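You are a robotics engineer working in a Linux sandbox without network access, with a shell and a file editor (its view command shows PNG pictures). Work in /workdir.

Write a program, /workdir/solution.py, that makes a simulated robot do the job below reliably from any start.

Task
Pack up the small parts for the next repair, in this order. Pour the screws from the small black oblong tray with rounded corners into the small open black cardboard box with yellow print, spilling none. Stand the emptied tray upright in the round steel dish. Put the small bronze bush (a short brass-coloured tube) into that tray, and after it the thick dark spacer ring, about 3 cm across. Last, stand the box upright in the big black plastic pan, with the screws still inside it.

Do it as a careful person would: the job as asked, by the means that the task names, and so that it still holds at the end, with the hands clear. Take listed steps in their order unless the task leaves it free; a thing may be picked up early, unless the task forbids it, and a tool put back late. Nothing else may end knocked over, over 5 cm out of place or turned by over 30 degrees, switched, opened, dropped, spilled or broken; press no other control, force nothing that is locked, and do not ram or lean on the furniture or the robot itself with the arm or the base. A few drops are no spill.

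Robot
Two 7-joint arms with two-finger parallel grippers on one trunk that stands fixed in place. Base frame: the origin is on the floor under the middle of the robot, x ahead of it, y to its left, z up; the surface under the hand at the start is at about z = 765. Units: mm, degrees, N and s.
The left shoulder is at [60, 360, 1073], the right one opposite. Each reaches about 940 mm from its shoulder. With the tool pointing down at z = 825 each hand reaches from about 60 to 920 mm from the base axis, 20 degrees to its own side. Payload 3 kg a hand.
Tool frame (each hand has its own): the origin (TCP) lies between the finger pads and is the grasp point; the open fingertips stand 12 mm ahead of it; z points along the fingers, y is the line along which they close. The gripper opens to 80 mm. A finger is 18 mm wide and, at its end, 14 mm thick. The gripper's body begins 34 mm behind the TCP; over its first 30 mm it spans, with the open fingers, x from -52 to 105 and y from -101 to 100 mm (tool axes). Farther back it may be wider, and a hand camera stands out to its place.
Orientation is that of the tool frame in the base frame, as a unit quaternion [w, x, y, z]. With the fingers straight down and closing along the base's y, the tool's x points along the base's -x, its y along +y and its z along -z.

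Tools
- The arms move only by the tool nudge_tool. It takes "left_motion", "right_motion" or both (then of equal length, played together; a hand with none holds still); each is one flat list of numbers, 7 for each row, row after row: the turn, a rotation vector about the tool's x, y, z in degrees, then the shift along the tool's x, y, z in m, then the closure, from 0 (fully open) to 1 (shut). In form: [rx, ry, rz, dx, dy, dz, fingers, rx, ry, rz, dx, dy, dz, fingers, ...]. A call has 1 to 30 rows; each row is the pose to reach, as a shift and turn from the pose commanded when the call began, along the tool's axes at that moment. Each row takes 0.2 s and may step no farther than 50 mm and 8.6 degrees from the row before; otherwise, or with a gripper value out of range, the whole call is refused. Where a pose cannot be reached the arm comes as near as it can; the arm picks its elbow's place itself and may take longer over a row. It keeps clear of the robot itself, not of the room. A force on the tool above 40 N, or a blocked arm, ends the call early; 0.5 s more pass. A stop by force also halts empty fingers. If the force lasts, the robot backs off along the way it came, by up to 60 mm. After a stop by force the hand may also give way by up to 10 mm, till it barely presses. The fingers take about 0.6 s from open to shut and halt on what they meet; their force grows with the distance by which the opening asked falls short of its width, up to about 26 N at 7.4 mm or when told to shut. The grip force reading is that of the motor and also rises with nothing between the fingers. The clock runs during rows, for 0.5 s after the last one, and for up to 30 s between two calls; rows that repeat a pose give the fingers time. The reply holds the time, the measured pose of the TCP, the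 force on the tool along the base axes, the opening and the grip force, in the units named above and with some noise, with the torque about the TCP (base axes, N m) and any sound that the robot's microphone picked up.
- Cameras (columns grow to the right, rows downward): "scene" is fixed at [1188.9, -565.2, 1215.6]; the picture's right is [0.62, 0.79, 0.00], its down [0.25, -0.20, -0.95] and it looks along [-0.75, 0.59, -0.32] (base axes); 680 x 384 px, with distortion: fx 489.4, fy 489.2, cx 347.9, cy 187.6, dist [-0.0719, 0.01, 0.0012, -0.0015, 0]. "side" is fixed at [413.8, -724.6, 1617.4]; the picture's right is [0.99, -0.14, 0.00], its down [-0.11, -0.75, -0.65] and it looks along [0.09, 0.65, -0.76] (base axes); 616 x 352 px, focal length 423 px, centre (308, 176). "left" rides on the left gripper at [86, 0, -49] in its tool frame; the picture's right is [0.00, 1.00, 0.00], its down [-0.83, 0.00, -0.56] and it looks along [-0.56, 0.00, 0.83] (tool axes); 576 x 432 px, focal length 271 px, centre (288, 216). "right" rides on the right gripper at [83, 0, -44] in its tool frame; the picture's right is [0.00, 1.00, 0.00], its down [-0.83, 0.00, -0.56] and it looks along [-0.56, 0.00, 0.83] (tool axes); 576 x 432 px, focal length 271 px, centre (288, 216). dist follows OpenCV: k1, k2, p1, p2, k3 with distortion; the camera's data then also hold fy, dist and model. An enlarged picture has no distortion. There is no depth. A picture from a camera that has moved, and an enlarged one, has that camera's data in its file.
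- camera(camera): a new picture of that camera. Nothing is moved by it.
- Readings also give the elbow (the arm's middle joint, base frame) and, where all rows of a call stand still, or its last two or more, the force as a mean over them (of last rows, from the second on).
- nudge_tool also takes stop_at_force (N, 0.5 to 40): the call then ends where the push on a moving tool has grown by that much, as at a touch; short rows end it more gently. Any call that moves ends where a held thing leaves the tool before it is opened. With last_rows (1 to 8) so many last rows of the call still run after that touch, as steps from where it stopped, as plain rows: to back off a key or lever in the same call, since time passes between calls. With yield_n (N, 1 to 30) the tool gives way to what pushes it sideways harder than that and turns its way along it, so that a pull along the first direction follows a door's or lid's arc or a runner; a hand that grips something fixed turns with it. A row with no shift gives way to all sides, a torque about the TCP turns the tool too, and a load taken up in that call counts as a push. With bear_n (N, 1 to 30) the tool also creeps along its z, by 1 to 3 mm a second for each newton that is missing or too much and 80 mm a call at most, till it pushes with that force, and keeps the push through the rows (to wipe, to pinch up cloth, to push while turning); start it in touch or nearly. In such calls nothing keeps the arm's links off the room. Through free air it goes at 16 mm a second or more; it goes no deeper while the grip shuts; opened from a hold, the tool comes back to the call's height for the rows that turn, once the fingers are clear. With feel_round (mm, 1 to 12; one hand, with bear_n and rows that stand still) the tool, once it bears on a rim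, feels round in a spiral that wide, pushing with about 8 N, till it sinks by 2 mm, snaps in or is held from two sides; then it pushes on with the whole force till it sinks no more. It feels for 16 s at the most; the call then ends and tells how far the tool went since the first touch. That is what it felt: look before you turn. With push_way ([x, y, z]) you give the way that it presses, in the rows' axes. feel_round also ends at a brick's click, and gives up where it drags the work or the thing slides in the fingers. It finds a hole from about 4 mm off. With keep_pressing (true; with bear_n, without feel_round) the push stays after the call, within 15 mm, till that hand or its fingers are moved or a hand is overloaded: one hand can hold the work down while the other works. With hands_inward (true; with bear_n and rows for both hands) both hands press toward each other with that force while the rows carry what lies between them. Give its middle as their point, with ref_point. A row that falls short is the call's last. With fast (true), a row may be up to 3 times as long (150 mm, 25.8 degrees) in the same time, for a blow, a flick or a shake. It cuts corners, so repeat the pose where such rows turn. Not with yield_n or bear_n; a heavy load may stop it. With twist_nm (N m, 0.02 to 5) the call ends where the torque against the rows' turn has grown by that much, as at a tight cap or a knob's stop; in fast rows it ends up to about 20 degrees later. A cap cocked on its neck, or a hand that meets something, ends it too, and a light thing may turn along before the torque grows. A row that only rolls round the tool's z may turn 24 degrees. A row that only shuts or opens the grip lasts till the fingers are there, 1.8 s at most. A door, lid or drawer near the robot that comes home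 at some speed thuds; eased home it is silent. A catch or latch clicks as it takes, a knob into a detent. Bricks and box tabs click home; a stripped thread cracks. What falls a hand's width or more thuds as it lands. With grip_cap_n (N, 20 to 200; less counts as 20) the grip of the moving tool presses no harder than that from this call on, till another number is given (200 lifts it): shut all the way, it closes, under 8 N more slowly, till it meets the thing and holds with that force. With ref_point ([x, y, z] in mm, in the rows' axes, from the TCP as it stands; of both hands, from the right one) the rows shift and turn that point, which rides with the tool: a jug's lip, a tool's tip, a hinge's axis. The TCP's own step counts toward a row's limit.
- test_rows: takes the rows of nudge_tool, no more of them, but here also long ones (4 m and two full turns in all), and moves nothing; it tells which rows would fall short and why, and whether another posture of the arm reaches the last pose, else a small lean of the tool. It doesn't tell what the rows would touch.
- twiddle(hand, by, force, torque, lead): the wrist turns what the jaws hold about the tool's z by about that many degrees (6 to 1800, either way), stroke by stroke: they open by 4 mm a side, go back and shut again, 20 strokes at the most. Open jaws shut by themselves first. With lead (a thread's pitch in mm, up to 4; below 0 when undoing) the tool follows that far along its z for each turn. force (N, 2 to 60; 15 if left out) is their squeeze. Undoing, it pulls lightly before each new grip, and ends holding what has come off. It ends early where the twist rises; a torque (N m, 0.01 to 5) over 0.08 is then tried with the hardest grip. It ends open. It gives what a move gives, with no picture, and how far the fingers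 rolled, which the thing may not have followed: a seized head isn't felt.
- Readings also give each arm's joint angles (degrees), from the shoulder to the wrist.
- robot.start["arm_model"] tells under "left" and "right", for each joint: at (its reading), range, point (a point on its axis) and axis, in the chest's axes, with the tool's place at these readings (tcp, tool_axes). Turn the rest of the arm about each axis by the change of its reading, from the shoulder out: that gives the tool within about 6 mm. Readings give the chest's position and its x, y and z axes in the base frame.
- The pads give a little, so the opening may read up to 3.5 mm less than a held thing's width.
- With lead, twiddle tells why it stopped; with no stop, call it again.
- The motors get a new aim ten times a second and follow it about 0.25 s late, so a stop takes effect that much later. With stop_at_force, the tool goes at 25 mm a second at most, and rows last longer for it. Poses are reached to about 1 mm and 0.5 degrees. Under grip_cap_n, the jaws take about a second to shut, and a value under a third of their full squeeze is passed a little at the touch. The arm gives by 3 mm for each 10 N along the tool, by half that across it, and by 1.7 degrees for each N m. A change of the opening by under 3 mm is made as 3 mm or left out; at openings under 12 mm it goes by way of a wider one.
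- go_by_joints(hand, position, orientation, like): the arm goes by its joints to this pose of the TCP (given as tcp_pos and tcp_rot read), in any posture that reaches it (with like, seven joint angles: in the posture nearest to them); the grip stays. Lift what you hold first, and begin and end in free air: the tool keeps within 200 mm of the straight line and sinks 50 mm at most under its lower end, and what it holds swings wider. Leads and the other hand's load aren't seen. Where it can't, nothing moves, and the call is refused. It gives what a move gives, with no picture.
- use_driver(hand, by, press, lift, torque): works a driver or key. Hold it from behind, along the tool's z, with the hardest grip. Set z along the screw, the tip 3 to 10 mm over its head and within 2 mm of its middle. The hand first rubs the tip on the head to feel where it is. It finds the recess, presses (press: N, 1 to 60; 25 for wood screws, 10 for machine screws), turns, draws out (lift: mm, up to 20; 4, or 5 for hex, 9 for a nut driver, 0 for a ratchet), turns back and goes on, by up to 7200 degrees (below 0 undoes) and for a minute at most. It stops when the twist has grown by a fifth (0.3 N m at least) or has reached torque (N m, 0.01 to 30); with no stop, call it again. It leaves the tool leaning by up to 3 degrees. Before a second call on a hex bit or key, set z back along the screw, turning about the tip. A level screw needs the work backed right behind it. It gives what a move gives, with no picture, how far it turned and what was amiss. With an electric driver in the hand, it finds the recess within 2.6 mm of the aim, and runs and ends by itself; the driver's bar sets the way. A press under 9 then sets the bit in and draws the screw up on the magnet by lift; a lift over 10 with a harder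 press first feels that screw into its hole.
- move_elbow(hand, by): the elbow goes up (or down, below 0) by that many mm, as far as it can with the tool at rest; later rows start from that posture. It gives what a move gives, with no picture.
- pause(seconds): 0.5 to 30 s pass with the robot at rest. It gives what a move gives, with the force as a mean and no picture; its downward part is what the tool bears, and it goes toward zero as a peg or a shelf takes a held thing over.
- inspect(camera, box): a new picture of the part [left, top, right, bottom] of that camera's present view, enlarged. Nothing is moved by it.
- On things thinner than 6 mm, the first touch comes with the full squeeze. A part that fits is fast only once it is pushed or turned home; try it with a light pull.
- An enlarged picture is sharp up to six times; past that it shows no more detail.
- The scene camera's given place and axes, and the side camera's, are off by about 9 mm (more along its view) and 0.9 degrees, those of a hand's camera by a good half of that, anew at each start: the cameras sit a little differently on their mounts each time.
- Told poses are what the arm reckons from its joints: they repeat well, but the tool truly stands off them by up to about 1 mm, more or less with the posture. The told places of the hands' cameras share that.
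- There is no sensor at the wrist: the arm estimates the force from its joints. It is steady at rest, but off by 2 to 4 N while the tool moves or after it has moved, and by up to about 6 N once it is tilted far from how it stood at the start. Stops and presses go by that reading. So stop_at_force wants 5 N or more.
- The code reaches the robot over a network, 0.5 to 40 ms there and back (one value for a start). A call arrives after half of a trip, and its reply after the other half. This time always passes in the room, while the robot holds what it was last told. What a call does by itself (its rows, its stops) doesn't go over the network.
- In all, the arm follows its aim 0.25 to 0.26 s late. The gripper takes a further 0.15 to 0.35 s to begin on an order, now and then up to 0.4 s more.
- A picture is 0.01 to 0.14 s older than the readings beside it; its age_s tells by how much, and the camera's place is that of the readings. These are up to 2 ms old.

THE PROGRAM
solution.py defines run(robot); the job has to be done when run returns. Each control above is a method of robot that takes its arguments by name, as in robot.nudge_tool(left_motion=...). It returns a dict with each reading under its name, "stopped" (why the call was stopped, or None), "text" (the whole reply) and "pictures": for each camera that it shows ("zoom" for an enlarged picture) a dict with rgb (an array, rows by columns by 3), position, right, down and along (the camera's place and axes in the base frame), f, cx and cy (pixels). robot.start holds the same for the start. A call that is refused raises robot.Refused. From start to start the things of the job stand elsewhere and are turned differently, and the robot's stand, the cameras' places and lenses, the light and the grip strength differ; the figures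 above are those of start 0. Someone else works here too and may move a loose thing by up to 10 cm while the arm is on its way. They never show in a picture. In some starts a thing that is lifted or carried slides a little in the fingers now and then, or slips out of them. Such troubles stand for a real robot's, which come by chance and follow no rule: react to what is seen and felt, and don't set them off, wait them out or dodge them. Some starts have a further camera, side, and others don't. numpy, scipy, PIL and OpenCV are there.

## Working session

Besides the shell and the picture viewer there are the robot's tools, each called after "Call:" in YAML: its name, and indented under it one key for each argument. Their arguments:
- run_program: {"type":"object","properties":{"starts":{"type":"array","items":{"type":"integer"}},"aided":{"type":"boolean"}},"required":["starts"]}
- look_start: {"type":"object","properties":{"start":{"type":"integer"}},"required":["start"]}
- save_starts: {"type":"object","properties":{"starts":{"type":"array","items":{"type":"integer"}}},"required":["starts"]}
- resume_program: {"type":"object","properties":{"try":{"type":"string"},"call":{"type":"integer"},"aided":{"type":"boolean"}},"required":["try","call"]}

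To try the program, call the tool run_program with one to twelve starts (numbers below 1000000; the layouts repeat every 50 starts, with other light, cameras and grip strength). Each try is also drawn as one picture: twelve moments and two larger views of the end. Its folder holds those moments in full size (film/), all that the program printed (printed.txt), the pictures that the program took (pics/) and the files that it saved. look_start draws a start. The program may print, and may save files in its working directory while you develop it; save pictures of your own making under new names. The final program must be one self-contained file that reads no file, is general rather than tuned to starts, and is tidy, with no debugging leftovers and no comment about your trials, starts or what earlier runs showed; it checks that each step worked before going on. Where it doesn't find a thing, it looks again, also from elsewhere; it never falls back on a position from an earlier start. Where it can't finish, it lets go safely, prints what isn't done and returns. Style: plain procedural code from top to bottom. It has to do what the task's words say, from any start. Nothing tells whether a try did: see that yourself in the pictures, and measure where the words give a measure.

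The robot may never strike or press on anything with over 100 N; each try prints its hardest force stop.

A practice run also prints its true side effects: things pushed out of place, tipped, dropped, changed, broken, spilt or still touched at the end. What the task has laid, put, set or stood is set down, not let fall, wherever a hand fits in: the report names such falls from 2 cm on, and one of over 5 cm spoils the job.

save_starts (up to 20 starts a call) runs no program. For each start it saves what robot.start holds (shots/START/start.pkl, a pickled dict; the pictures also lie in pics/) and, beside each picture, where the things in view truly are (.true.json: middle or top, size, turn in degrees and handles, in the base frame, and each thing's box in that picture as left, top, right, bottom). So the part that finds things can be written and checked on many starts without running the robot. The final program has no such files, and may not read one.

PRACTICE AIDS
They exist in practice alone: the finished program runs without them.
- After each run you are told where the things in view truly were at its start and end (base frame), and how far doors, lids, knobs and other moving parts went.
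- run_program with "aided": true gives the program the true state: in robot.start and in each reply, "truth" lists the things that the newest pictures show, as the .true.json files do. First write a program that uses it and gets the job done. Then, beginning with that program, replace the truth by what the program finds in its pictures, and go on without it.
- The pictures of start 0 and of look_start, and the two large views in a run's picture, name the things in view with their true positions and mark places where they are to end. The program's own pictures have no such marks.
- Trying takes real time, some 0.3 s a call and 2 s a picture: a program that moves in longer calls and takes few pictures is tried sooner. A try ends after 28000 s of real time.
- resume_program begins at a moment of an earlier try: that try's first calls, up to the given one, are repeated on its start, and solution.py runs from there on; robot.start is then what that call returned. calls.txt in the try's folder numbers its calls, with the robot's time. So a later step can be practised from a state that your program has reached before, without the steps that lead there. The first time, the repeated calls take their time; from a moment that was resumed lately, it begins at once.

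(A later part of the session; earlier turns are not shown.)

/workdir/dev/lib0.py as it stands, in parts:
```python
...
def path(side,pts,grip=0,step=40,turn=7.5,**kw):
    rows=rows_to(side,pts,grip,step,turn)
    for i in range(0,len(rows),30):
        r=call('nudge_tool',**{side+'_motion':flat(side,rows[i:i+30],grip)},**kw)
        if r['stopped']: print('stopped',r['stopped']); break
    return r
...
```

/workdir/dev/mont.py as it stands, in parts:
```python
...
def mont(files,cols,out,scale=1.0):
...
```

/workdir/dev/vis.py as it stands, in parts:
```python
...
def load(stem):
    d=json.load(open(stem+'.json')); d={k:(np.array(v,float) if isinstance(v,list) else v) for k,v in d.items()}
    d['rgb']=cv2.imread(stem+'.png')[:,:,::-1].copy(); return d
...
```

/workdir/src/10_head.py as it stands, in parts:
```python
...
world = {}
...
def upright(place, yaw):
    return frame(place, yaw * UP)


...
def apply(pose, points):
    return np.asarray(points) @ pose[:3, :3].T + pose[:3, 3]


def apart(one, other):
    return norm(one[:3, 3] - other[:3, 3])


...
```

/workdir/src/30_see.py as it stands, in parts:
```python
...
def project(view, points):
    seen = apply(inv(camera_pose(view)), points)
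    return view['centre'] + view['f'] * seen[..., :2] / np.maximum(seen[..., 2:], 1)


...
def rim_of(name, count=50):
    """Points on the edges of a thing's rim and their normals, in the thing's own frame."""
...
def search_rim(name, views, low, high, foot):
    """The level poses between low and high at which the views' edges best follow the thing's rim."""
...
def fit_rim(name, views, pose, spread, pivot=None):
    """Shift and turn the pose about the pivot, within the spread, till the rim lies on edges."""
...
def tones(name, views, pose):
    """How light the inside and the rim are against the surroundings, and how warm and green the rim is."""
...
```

Call:
run_program:
  starts: [0,1,2]
  aided: true

```text
start 0: the program ran to its end; ended at 115 s after 49 calls; force stops 0; side effects: none; picture: runs/013_start0/film.png
truly, at the start (base frame, mm): screw tray middle [850.0, 124.0, 776.0], turned -28.0 degrees; box of wood screws middle [341.0, 22.0, 786.0], turned 1.0 degrees; screw middle [825.0, 142.0, 772.0], turned 76.0 degrees; screw middle [858.0, 130.0, 772.0], turned 146.0 degrees; steel parts dish middle [365.0, 174.0, 781.0], turned 0.0 degrees; bronze bush middle [248.0, 171.0, 769.0], turned -121.0 degrees; spacer ring middle [343.0, 337.0, 766.0], turned -99.0 degrees; drain pan middle [333.0, -271.0, 789.0], turned 67.0 degrees; compressor shaft middle [576.0, 354.0, 878.0], turned to -0.0 degrees (shut 0.0, open 360.0); compressor middle [580.0, 361.0, 820.0], turned -90.0 degrees; socket wrench middle [534.0, 250.0, 768.0], turned 4.0 degrees; screwdriver middle [670.0, -51.0, 778.0], turned 17.0 degrees; cold chisel middle [629.0, 283.0, 770.0], turned 1.0 degrees; hook pick middle [597.0, 219.0, 769.0], turned -32.0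 degrees; long nose pliers handle middle [682.0, -78.0, 770.0], turned to 0.0 degrees (shut 0.0, open 32.0); long nose pliers middle [695.0, -91.0, 770.0], turned 14.0 degrees
truly, at the end (base frame, mm): screw tray middle [426.0, -99.0, 771.0], turned -90.0 degrees; box of wood screws middle [341.0, 22.0, 786.0], turned 1.0 degrees; screw middle [429.0, -69.0, 767.0], turned 14.0 degrees; screw middle [418.0, -89.0, 767.0], turned -66.0 degrees; screw middle [435.0, -103.0, 767.0], turned 84.0 degrees; screw middle [424.0, -128.0, 767.0], turned -16.0 degrees; steel parts dish middle [365.0, 174.0, 781.0], turned 0.0 degrees; bronze bush middle [248.0, 171.0, 769.0], turned -121.0 degrees; spacer ring middle [343.0, 337.0, 766.0], turned -99.0 degrees; drain pan middle [333.0, -271.0, 789.0], turned 67.0 degrees
truly, parts that move: compressor shaft turns from 0 (shut) to 360 (open) degrees: -0 at the start, -0 to -0 on the way, -0 at the end; long nose pliers handle turns from 0 (shut) to 32 (open) degrees: 0 at the start, 0 to 0 on the way, 0 at the end; puller left jaw turns from -8 (shut) to 30 (open) degrees: -0 at the start, -0 to -0 on the way, -0 at the end; puller tip slides from -50 (shut) to 20 (open) mm: -0 at the start, -0 to -0 on the way, -0 at the end; puller screw turns from 0 (shut) to 360 (open) degrees: -0 at the start, -0 to -0 on the way, -0 at the end; puller right jaw turns from -8 (shut) to 30 (open) degrees: -0 at the start, -0 to -0 on the way, -0 at the end; pulley bearing turns from 0 (shut) to 360 (open) degrees: -0 at the start, -0 to -0 on the way, -0 at the end; straight circlip pliers handle turns from 0 (shut) to 32 (open) degrees: 0 at the start, 0 to 0 on the way, 0 at the end
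tray left 89 ;  err box locate [-100.8   52.6    0. ] tilt 0 0
Trying to pour the screws into the box: there is no way to carry the tray on.
Trying to pour the screws into the box: there is no way to carry the tray on.
Trying to pour the screws into the box: there is no way to carry the tray on.
Trying to pour the screws into the box: there is no way to carry the tray on.
Trying to pour the screws into the box: there is no way to carry the tray on.
Trying to pour the screws into the box: there is no way to carry the tray on.
Not done: pour the screws into the box; stand the tray in the dish; put the bush into the tray; put the ring into the tray; stand the box in the pan; take the hands away.
END (61, -273, 11, 0) (-270, -178, 9, 0) (-436, -83, 6, 0) (273, 107, 26, 0)

start 1: the program ran to its end; ended at 213 s after 104 calls; force stops 0; side effects: none; picture: runs/013_start1/film.png
truly, at the start (base frame, mm): screw tray middle [900.0, 74.0, 776.0], turned -28.0 degrees; box of wood screws middle [415.0, -93.0, 786.0], turned -37.0 degrees; screw middle [875.0, 92.0, 772.0], turned 76.0 degrees; screw middle [908.0, 80.0, 772.0], turned 146.0 degrees; steel parts dish middle [330.0, 154.0, 781.0], turned 33.0 degrees; bronze bush middle [269.0, -29.0, 769.0], turned 63.0 degrees; spacer ring middle [378.0, 474.0, 766.0], turned -35.0 degrees; drain pan middle [461.0, -406.0, 789.0], turned -45.0 degrees; compressor shaft middle [626.0, 304.0, 878.0], turned to -0.0 degrees (shut 0.0, open 360.0); screwdriver middle [720.0, -101.0, 778.0], turned 17.0 degrees; compressor middle [630.0, 311.0, 820.0], turned -90.0 degrees; long nose pliers handle middle [732.0, -128.0, 770.0], turned to 0.0 degrees (shut 0.0, open 32.0); long nose pliers middle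 [745.0, -141.0, 770.0], turned 14.0 degrees; deep socket middle [692.0, 5.0, 773.0], turned -129.0 degrees; extension bar middle [664.0, 44.0, 770.0], turned -164.0 degrees; club hammer middle [719.0, -194.0, 780.0], turned 6.0 degrees
truly, at the end (base frame, mm): screw tray middle [900.0, 74.0, 776.0], turned -28.0 degrees; box of wood screws middle [374.0, -124.0, 786.0], turned -62.0 degrees; screw middle [875.0, 92.0, 772.0], turned 76.0 degrees; screw middle [888.0, 72.0, 772.0], turned -4.0 degrees; screw middle [908.0, 80.0, 772.0], turned 146.0 degrees; screw middle [924.0, 59.0, 772.0], turned 46.0 degrees; steel parts dish middle [330.0, 154.0, 781.0], turned 33.0 degrees; bronze bush middle [269.0, -29.0, 769.0], turned 63.0 degrees; spacer ring middle [378.0, 474.0, 766.0], turned -35.0 degrees; drain pan middle [461.0, -406.0, 789.0], turned -45.0 degrees
truly, parts that move: compressor shaft turns from 0 (shut) to 360 (open) degrees: -0 at the start, -0 to -0 on the way, -0 at the end; long nose pliers handle turns from 0 (shut) to 32 (open) degrees: 0 at the start, 0 to 0 on the way, 0 at the end; puller left jaw turns from -8 (shut) to 30 (open) degrees: -0 at the start, -0 to -0 on the way, -0 at the end; puller right jaw turns from -8 (shut) to 30 (open) degrees: -0 at the start, -0 to -0 on the way, -0 at the end; puller tip slides from -50 (shut) to 20 (open) mm: -0 at the start, -0 to -0 on the way, -0 at the end; puller screw turns from 0 (shut) to 360 (open) degrees: -0 at the start, -0 to -0 on the way, -0 at the end; straight circlip pliers handle turns from 0 (shut) to 32 (open) degrees: 0 at the start, 0 to 0 on the way, 0 at the end
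tray left 56 ; Trying to pour the screws into the box: the tray is not where it was.
tray left 59 ; Trying to pour the screws into the box: the tray is not where it was.
box left 2 ;  MOVED box [ -8 -64   0] 19.0 120.7 nudge_tool (74, 174)
 err box locate [-5.6 16.3  0. ] tilt 0 0
Trying to pour the screws into the box: the box has been moved.
box left 2 ; tray left 61 ; Trying to pour the screws into the box: the tray is not where it was.
tray left 60 ; Trying to pour the screws into the box: the tray is not where it was.
tray left 59 ; Trying to pour the screws into the box: the tray is not where it was.
Not done: pour the screws into the box; stand the tray in the dish; put the bush into the tray; put the ring into the tray; stand the box in the pan; take the hands away.
END (434, -378, 16, 0) (-509, -387, 4, 0) (-649, 108, 1, 0) (-261, 138, 26, 0)

start 2: the program ran to its end; ended at 235 s after 110 calls; force stops 0; side effects: none; picture: runs/013_start2/film.png
truly, at the start (base frame, mm): screw tray middle [850.0, 74.0, 776.0], turned -28.0 degrees; box of wood screws middle [251.0, -52.0, 786.0], turned 7.0 degrees; screw middle [838.0, 72.0, 772.0], turned -4.0 degrees; screw middle [858.0, 80.0, 772.0], turned 146.0 degrees; screw middle [874.0, 59.0, 772.0], turned 46.0 degrees; steel parts dish middle [374.0, 113.0, 781.0], turned -179.0 degrees; bronze bush middle [391.0, -184.0, 769.0], turned -46.0 degrees; spacer ring middle [248.0, 114.0, 766.0], turned -70.0 degrees; drain pan middle [320.0, -346.0, 789.0], turned -153.0 degrees; compressor shaft middle [576.0, 304.0, 878.0], turned to -0.0 degrees (shut 0.0, open 360.0); compressor middle [580.0, 311.0, 820.0], turned -90.0 degrees; socket wrench middle [534.0, 200.0, 768.0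], turned 4.0 degrees; hook pick middle [597.0, 169.0, 769.0], turned -32.0 degrees; wire scrap middle [545.0, 84.0, 766.0], turned -82.0 degrees; cold chisel middle [629.0, 233.0, 770.0], turned 1.0 degrees; 8 mm spanner middle [661.0, 174.0, 767.0], turned 147.0 degrees
truly, at the end (base frame, mm): screw tray middle [850.0, 74.0, 776.0], turned -28.0 degrees; box of wood screws middle [425.0, -73.0, 786.0], turned -56.0 degrees; screw middle [825.0, 92.0, 772.0], turned 76.0 degrees; screw middle [838.0, 72.0, 772.0], turned -4.0 degrees; screw middle [858.0, 80.0, 772.0], turned 146.0 degrees; screw middle [874.0, 59.0, 772.0], turned 46.0 degrees; steel parts dish middle [374.0, 113.0, 781.0], turned -179.0 degrees; bronze bush middle [391.0, -184.0, 769.0], turned -46.0 degrees; spacer ring middle [248.0, 114.0, 766.0], turned -70.0 degrees; drain pan middle [320.0, -346.0, 789.0], turned -153.0 degrees
truly, parts that move: compressor shaft turns from 0 (shut) to 360 (open) degrees: -0 at the start, -0 to -0 on the way, -0 at the end; puller left jaw turns from -8 (shut) to 30 (open) degrees: -0 at the start, -0 to -0 on the way, -0 at the end; puller tip slides from -50 (shut) to 20 (open) mm: -0 at the start, -0 to -0 on the way, -0 at the end; puller screw turns from 0 (shut) to 360 (open) degrees: -0 at the start, -0 to -0 on the way, -0 at the end; long nose pliers handle turns from 0 (shut) to 32 (open) degrees: 0 at the start, 0 to 0 on the way, 0 at the end; pulley bearing turns from 0 (shut) to 360 (open) degrees: -0 at the start, -0 to -0 on the way, -0 at the end; puller right jaw turns from -8 (shut) to 30 (open) degrees: -0 at the start, -0 to -0 on the way, -0 at the end; straight circlip pliers handle turns from 0 (shut) to 32 (open) degrees: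 0 at the start, 0 to 0 on the way, 0 at the end
box left 3 ; tray left 54 ; Trying to pour the screws into the box: the tray is not where it was.
tray left 53 ; Trying to pour the screws into the box: the tray is not where it was.
tray left 53 ; Trying to pour the screws into the box: the tray is not where it was.
 err tray find [-1.5 -0.8  2.4] tilt 0 0
tray left 54 ; Trying to pour the screws into the box: the tray is not where it was.
tray left 53 ; Trying to pour the screws into the box: the tray is not where it was.
 err tray find [-1.5 -1.1  2.4] tilt 0 0
tray left 54 ; Trying to pour the screws into the box: the tray is not where it was.
Not done: pour the screws into the box; stand the tray in the dish; put the bush into the tray; put the ring into the tray; stand the box in the pan; take the hands away.
END (-475, 47, 16, 0) (-284, -443, 4, 0) (-550, -247, 1, 0) (-217, -196, 26, 0)
```

```bash
cd /workdir
cat > dev/rl.py <<'EOF'
exec(''.join(open(f'src/{f}.py').read() for f in('10_head','20_arm','30_see','35_find','40_job'))+open('dev/off.py').read())
sys.path.insert(0,'dev'); from mont import mont
np.set_printoptions(suppress=True,linewidth=200,precision=2)
def loadrun(d):
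    L=pickle.load(open(f'runs/{d}/log.pkl','rb')); world.update(L['world'])
    class R: start=pickle.load(open('shots/%d/start.pkl'%(int(d.split('start')[1])%50),'rb'))
    world['robot']=R
    for v in L['views']: v['rgb']=cv2.imdecode(v['rgb'],1); v['free']=np.float32(np.unpackbits(v['free'],axis=1))
    return L
def tru(v,k):
    t=v['note']['truth'][k]; return upright([*t['centre'][:2],t['centre'][2]-t['size'][2]/2],t['yaw'])
def draw(v,*items):
    im=np.ascontiguousarray((v['rgb']*(.6+.4*v['free'][...,None])).astype(np.uint8)[...,::-1])
    for (k,p),c in zip(items,[(0,255,0),(0,0,255),(255,255,0),(255,0,255)]):
        for u in project(v,apply(p,rim_of(k)[0])): cv2.circle(im,tuple(int(round(x)) for x in np.clip(u,-9,999)),1,c,-1)
    return im
EOF
cat > /tmp/t.py <<'EOF'
exec(open('dev/rl.py').read())
ims=[]
for d,k,fn in (('013_start0','box','carry'),('013_start0','tray','pick'),('013_start1','tray','pick'),('013_start2','tray','pick'),('013_start1','box','pick'),('013_start2','box','pour')):
    L=loadrun(d); v=[v for v in L['views'] if fn in v['note']['by'] and v['note']['by'][-1]=='look' and apart(v['note']['tcp'],tru(v,k))<200][0]
    t=tru(v,k); c=search_rim(k,[v],t[:2,3]-125,t[:2,3]+125,t[2,3])
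    print(d,k,'true',tones(k,[v],t),round(fit_rim(k,[v],t,(2,2,0,0,0,2))[0],2))
    for sc,p in c[:3]: print('    %.2f'%sc,(p-t)[:2,3],tones(k,[v],p),round(fit_rim(k,[v],p,(2,2,0,0,0,2))[0],2))
    ims.append(draw(v,(k,t),(k,c[0][1])))
mont(ims,3,'/tmp/a.png',.8)
EOF
python /tmp/t.py
```

```text
013_start0 box true [nan nan nan nan] 0.37
    0.16 [-61.53 -39.13] [ 0.13  0.12  0.   -0.01] 0.25
    0.16 [ 0.07 -3.67] [nan nan nan nan] 0.36
    0.16 [-61.53 -20.47] [ 0.04  0.02 -0.    0.  ] 0.22
013_start0 tray true [-0.52  0.19 -0.41 -0.02] 0.37
    0.31 [0.25 0.25] [-0.51  0.17 -0.43 -0.04] 0.37
    0.25 [34.41 83.21] [ 0.34 -0.06 -1.47  0.97] 0.23
    0.24 [119.    73.45] [-0.53 -0.35 -0.93  0.55] 0.17
013_start1 tray true [-0.1   0.42 -0.41 -0.03] 0.38
    0.32 [0.25 0.25] [-0.19  0.43 -0.41 -0.02] 0.38
    0.27 [34.41 83.21] [ 0.54 -0.17 -1.41  0.94] 0.23
    0.24 [122.25  62.07] [-0.38 -0.23 -1.47  0.91] 0.2
013_start2 tray true [-0.34  0.39 -0.42 -0.02] 0.37
    0.31 [-1.37  0.25] [-0.38  0.41 -0.42 -0.02] 0.38
    0.27 [34.41 83.21] [ 0.35 -0.14 -1.27  0.87] 0.2
    0.25 [122.25  60.44] [-0.36  0.02 -0.96  0.71] 0.18
013_start1 box true [-0.11 -0.38 -0.15  0.02] 0.37
    0.21 [-5.53 13.13] [-0.97 -0.76 -0.18 -0.03] 0.26
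    0.15 [-27.93   1.93] [-0.87 -0.79 -0.15 -0.05] 0.2
    0.11 [11.27 69.13] [-0.13 -0.07  0.01  0.02] 0.14
013_start2 box true [-0.77 -0.87 -0.11  0.03] 0.37
    0.37 [ 0.07 -3.67] [-0.79 -0.85 -0.12  0.04] 0.38
    0.24 [-11.13  13.13] [-0.77 -0.91 -0.09  0.05] 0.23
    0.17 [ 11.27 -20.47] [-0.72 -0.52 -0.12  0.04] 0.19
```

View /tmp/a.png

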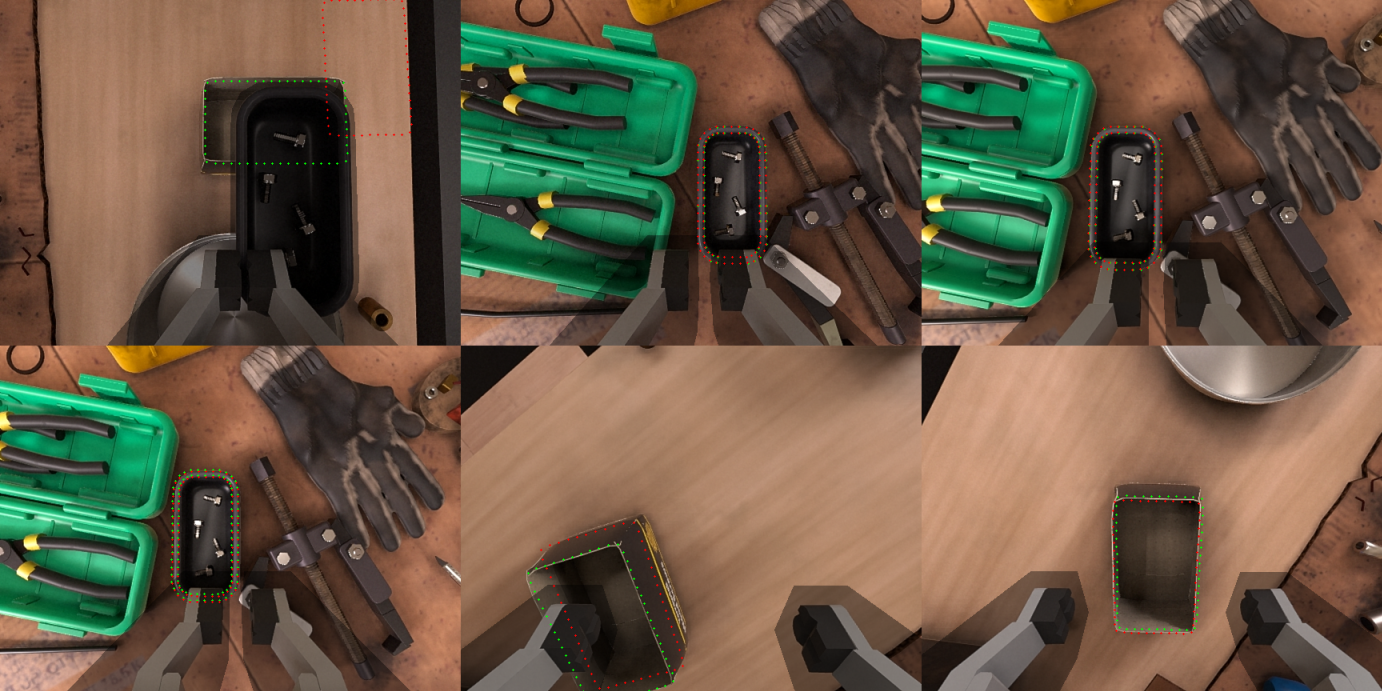

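```bash
cd /workdir && cat mk.sh && wc -l src/*.py && cat src/10_head.py src/20_arm.py
```

```text
#!/bin/sh
cd /workdir; cat src/10_head.py src/20_arm.py src/30_see.py src/35_find.py src/40_job.py > solution.py
[ -n "$1" ] && cat src/$1.py >> solution.py
python -m py_compile solution.py
  141 src/10_head.py
  182 src/20_arm.py
  274 src/30_see.py
  159 src/35_find.py
  356 src/40_job.py
   53 src/aid.py
   49 src/dbg.py
   23 src/exp1.py
  112 src/mech.py
 1349 total
"""Pour the screws into the box, stand the tray in the dish, put the bush and the ring
into the tray and stand the box in the pan.

Units are mm and degrees. A pose is a 4 x 4 matrix in the base frame; a thing's pose has
its origin in the middle of its foot and its x axis along its length.
"""
import cv2
import numpy as np
from numpy.linalg import inv, norm
from scipy.optimize import least_squares
from scipy.spatial.transform import Rotation

MAT = 765.0
TABLE = MAT - 5
FLYING = TABLE + 200
CARRYING = TABLE + 110
TIPPED = 126
EASY_POUR = 60
UP = np.array([0, 0, 1.0])
MIRROR = {'left': 1, 'right': -1}
CAMERA_ON_TOOL = np.array([85.0, 0, -47])
BENCH = (180, -660), (1020, 660)

# The rim of each thing: length, width, corner radius, height over the foot, breadth.
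RIMS = {
    'tray': (97.3, 48.8, 16, 22.5, 4.4),
    'box': (94.5, 56, 4, 54, 0),
    'dish': (149.5, 149.5, 74.75, 42, 0),
    'pan': (224, 165, 33, 58.5, 0),
    'bush': (17.7, 17.7, 8.85, 18, 4),
    'ring': (33.6, 33.6, 16.8, 12, 4.8),
}

# The least and the most that tones() may give for each thing.
TONES = {
    'tray': ((-3, -.9, -.7, -.15), (-.4, .9, 0, .12)),
    'box': ((-3, -3, -.45, -.08), (-.3, -.35, .2, .15)),
    'dish': ((-2, -1, -.55, -.1), (.8, .5, .15, .12)),
    'pan': ((-3, -3, -.55, -.1), (-.45, -.5, .1, .1)),
    'bush': ((-3, -1.4, .05, .02), (-.3, .1, .8, .3)),
    'ring': ((-3, -3, -.55, -.15), (-.25, -.45, .03, .04)),
}

# How high over its foot a container's floor is, and how far its load's middle may be off its own.
FLOORS = {'dish': (14, (14, 14)), 'tray': (2, (40, 16)), 'pan': (4, (45, 30))}

# The fingers' opening before the grasp and what they read once shut on the thing.
GRIPS = {'tray': (13, 3), 'box': (80, 66), 'bush': (40, 17.5), 'ring': (55, 33)}

# Balls that cover the hand without its fingers, in the tool frame: x, y, z, radius.
HAND = np.array([(x, y, -45, 12) for x in (-9, 9) for y in range(-90, 91, 20)]
                + [(0, y, -80, 28) for y in (-75, -35, 35, 75)]
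                + [(90, 0, -60, 22), (-40, 0, -58, 17), (0, 0, -130, 55), (0, 0, -230, 60)], float)

world = {}


class Trouble(Exception):
    """A step did not work."""


# ---------------------------------------------------------------- geometry

def rot(vector):
    return cv2.Rodrigues(np.radians(np.asarray(vector, float)))[0]


def rotvec(matrix):
    return np.degrees(cv2.Rodrigues(np.array(matrix[:3, :3]))[0].ravel())


def frame(place=(0, 0, 0), turn=(0, 0, 0)):
    pose = np.eye(4)
    pose[:3, :3], pose[:3, 3] = rot(turn), place
    return pose


def upright(place, yaw):
    return frame(place, yaw * UP)


def downward(lean=0.0):
    """The tool with its fingers down, tipped by lean toward +x, and its camera on the -x side."""
    return frame(turn=(0, 180 - lean, 0))


def raised(pose, by):
    return frame(by * UP) @ pose


def at_height(pose, z):
    return raised(pose, z - pose[2, 3])


def yaw_of(pose):
    return np.degrees(np.arctan2(-pose[0, 1], pose[1, 1]))


def tilt_of(pose):
    return np.degrees(np.arccos(np.clip(pose[2, 2], -1, 1)))


def wrap(angle):
    return (angle + 180) % 360 - 180


def apply(pose, points):
    return np.asarray(points) @ pose[:3, :3].T + pose[:3, 3]


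def apart(one, other):
    return norm(one[:3, 3] - other[:3, 3])


def divide(poses, step, turn):
    """The poses after the first, with others between them so that no step is too long."""
    rows = []
    for one, other in zip(poses, poses[1:]):
        shift, swing = (inv(one) @ other)[:3, 3], rotvec(inv(one) @ other)
        count = int(max(norm(shift) / step, norm(swing) / turn)) + 1
        rows += [one @ frame(shift * k / count, swing * k / count) for k in range(1, count + 1)]
    return rows


def outline(length, width, corner, gap):
    """Points about gap apart round a rounded rectangle, and their outward normals."""
    half = np.array([length / 2 - corner, width / 2 - corner, 0])
    points, normals = [], []
    for quarter, signs in enumerate(((1, 1, 0), (-1, 1, 0), (-1, -1, 0), (1, -1, 0))):
        count = max(1, round(np.pi / 2 * corner / gap))
        for k in range(count):
            normals.append(rot(90 * (quarter + (k + .5) / count) * UP)[:, 0])
            points.append(half * signs + corner * normals[-1])
        out, along, _ = rot(90 * (quarter + 1) * UP).T
        straight = 2 * half[quarter % 2]
        count = round(straight / gap)
        for k in range(count):
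            normals.append(out)
            points.append(half * signs + corner * out + (k + .5) / count * straight * along)
    return np.array(points), np.array(normals)


# ---------------------------------------------------------------- the arms

def call(control, **arguments):
    reply = getattr(world['robot'], control)(**arguments)
    if 'left_tcp_pos' in reply:
        world['readings'] = reply
    return reply


def reading(side, name):
    return np.array(world['readings'][f'{side}_{name}'], float)


def tcp(side):
    turn = Rotation.from_quat(np.roll(reading(side, 'tcp_rot'), -1))
    return frame(reading(side, 'tcp_pos'), turn.as_rotvec(degrees=True))


def linkage(side, angles):
    """The joints' axes and points and the tool's pose at these joint angles."""
    start = world['robot'].start
    model = start['arm_model'][side]
    link = frame(start['chest position'])
    link[:3, :3] = np.transpose(start['chest axes'])
    axes, points = [], []
    for axis, point, change in zip(model['axis'], model['point'], angles - np.array(model['at'])):
        axes.append(link[:3, :3] @ axis)
        points.append(apply(link, point))
        joint = frame(turn=change * np.array(axis))
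        joint[:3, 3] = point - joint[:3, :3] @ point
        link = link @ joint
    tool = frame(model['tcp'])
    tool[:3, :3] = np.transpose(model['tool_axes'])
    return np.array(axes), np.array(points), link @ tool


def shoulder(side):
    start = world['robot'].start
    return start['chest position'] + np.array(start['arm_model'][side]['point'][1])


def solve_joints(side, angles, goal, rounds=12):
    """Joint angles near the given ones that bring the tool to the goal, or None."""
    low, high = np.transpose(world['robot'].start['arm_model'][side]['range'])
    for _ in range(rounds):
        axes, points, tool = linkage(side, angles)
        error = np.r_[(goal - tool)[:3, 3] / 5.2, rotvec(goal @ inv(tool))]
        if np.abs(error).max() < .15:
            return angles
        jacobian = np.r_[np.cross(axes, tool[:3, 3] - points).T / 300, axes.T]
        change = jacobian.T @ np.linalg.solve(jacobian @ jacobian.T + 1e-3 * np.eye(6), error)
        angles = np.clip(angles + change / max(1, np.abs(change).max() / 15), low + 3, high - 3)
    return None


def posture(side, goal):
    """Joint angles with the elbow up that reach the goal, or None."""
    model = world['robot'].start['arm_model'][side]
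    x, y, _ = apply(goal, -200 * UP) - shoulder(side)
    bearing, middle = np.degrees(np.arctan2(y, x)), np.mean(model['range'][6])
    roll = middle + wrap(MIRROR[side] * (yaw_of(goal) - bearing) - middle)
    return solve_joints(side, np.array([-MIRROR[side] * bearing, 10, 0, 110, 0, 50, roll]), goal, 30)


def rims(*ignored):
    """Points along the rims of the things."""
    return np.concatenate([apply(pose, outline(*RIMS[name][:3], 10)[0] + RIMS[name][3] * UP)
                           for name, pose in world['things'].items() if name not in ignored])


def obstacles(*ignored):
    """The tops of the things, of whatever else is tall and of the arms' own columns, as points."""
    columns = [outline(170, 170, 85, 30)[0] + shoulder(side) + 100 * UP for side in MIRROR]
    return np.concatenate([rims(*ignored), world['relief'], *columns])


def gaps(middles, tops):
    """How far each of the middles is from the nearest post that ends in one of the tops."""
    offsets = middles[:, None] - tops
    offsets[..., 2] = np.maximum(offsets[..., 2], 0)
    return norm(offsets, axis=2).min(axis=1)


def clearance(side, angles, tops):
    """How far the hand, the wrist and the forearm stay from the mat and from the tops."""
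    axes, points, tool = linkage(side, angles)
    arm = [points[5] + back * axes[4] - out * MIRROR[side] * axes[5]
           for back, out in ((0, 0), (0, 70), (80, 60), (100, 0), (170, 20), (250, 0))]
    middles, radii = np.r_[apply(tool, HAND[:, :3]), arm], np.r_[HAND[:, 3], np.full(len(arm), 68)]
    return (np.minimum(gaps(middles, tops), middles[:, 2] - MAT) - radii).min()


def rehearse(side, angles, poses, tops):
    """The cost of leading the tool through the poses (infinite if it can't) and the last joint angles."""
    low, high = np.transpose(world['robot'].start['arm_model'][side]['range'])
    room, slack, travel = 30, 25, 0
    for pose in divide([linkage(side, angles)[2]] + poses, 60, 16):
        before, angles = angles, solve_joints(side, angles, pose)
        room = -1 if angles is None else min(room, clearance(side, angles, tops))
        if room < 0:
            return np.inf, None
        slack = min(slack, (angles - low).min(), (high - angles).min())
        travel += np.abs(angles - before).max()
    return travel / 30 + (30 - room) ** 2 / 20 + (25 - slack) ** 2 / 15, angles


def routes(start, goal, height):
    """The ways from start to goal by way of that height, turning one way round or the other."""
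    start, end = at_height(start, max(height, start[2, 3])), at_height(goal, max(height, goal[2, 3]))
    short = wrap(yaw_of(goal) - yaw_of(start))
    ways = []
    for swing in [short] + [short - np.copysign(360, short)] * int(abs(short) > 60):
        rest = rotvec(inv(frame(turn=swing * UP) @ start) @ end)
        way = []
        for part in np.linspace(0, 1, 7):
            way.append(frame(turn=part * swing * UP) @ start @ frame(turn=part * rest))
            way[-1][:3, 3] = start[:3, 3] + part * (end - start)[:3, 3]
        ways.append(way + [goal])
    return ways


def rows_of(side, rows):
    motion = []
    for row in rows:
        change = inv(tcp(side)) @ row
        motion += [*rotvec(change), *change[:3, 3] / 1000, world['closure'][side]]
    return [float(number) for number in motion]


def try_move(side, poses, step=40, turn=7.5, **options):
    """Lead the tool straight through the poses; False if something stopped it."""
    rows = divide([tcp(side)] + poses, step, turn)
    for first in range(0, len(rows), 22):
        motion = {side + '_motion': rows_of(side, rows[first:first + 22])}
        if call('nudge_tool', **motion, **options)['stopped']:
            return False
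    return apart(tcp(side), poses[-1]) < 5 and norm(rotvec(inv(tcp(side)) @ poses[-1])) < 3


def move(side, poses, step=40, turn=7.5):
    if not try_move(side, poses, step, turn):
        raise Trouble(f'the {side} hand did not get where it was sent')


def feel(side, goal, force=7):
    """Go slowly to the goal, stop at a touch, and tell how far short of it the tool is."""
    try_move(side, [goal], step=3, stop_at_force=force)
    return apart(tcp(side), goal)


def set_fingers(side, opening):
    world['closure'][side] = float(np.clip(1 - opening / 80, 0, 1))
    call('nudge_tool', **{side + '_motion': rows_of(side, [tcp(side)] * 3)})
    return float(reading(side, 'opening'))


def fly(side, goal):
    """Bring the empty hand to the goal from above."""
    if apart(tcp(side), goal) > 120 or norm(rotvec(inv(tcp(side)) @ goal)) > 30:
        if tcp(side)[2, 3] < FLYING - 10:
            try_move(side, [at_height(tcp(side), FLYING)])
        above = at_height(goal, max(goal[2, 3], FLYING))
        angles = posture(side, above)
        if angles is None or tcp(side)[2, 3] < FLYING - 30:
            raise Trouble(f'the {side} hand cannot get there')
        call('go_by_joints', hand=side, position=above[:3, 3].tolist(), like=angles.tolist(),
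             orientation=np.roll(Rotation.from_matrix(above[:3, :3]).as_quat(), 1).tolist())
    if apart(tcp(side), goal) > 2 or norm(rotvec(inv(tcp(side)) @ goal)) > 2:
        move(side, [goal])


def free_hands():
    return [side for side in MIRROR if not world['held'] or world['held']['side'] != side]


def make_way(working=None):
    """Park the empty hands, all but the working one, out to their sides."""
    for side in free_hands():
        if side != working:
            fly(side, upright((350, 640 * MIRROR[side], TABLE + 420), 40 * MIRROR[side]) @ downward())
```

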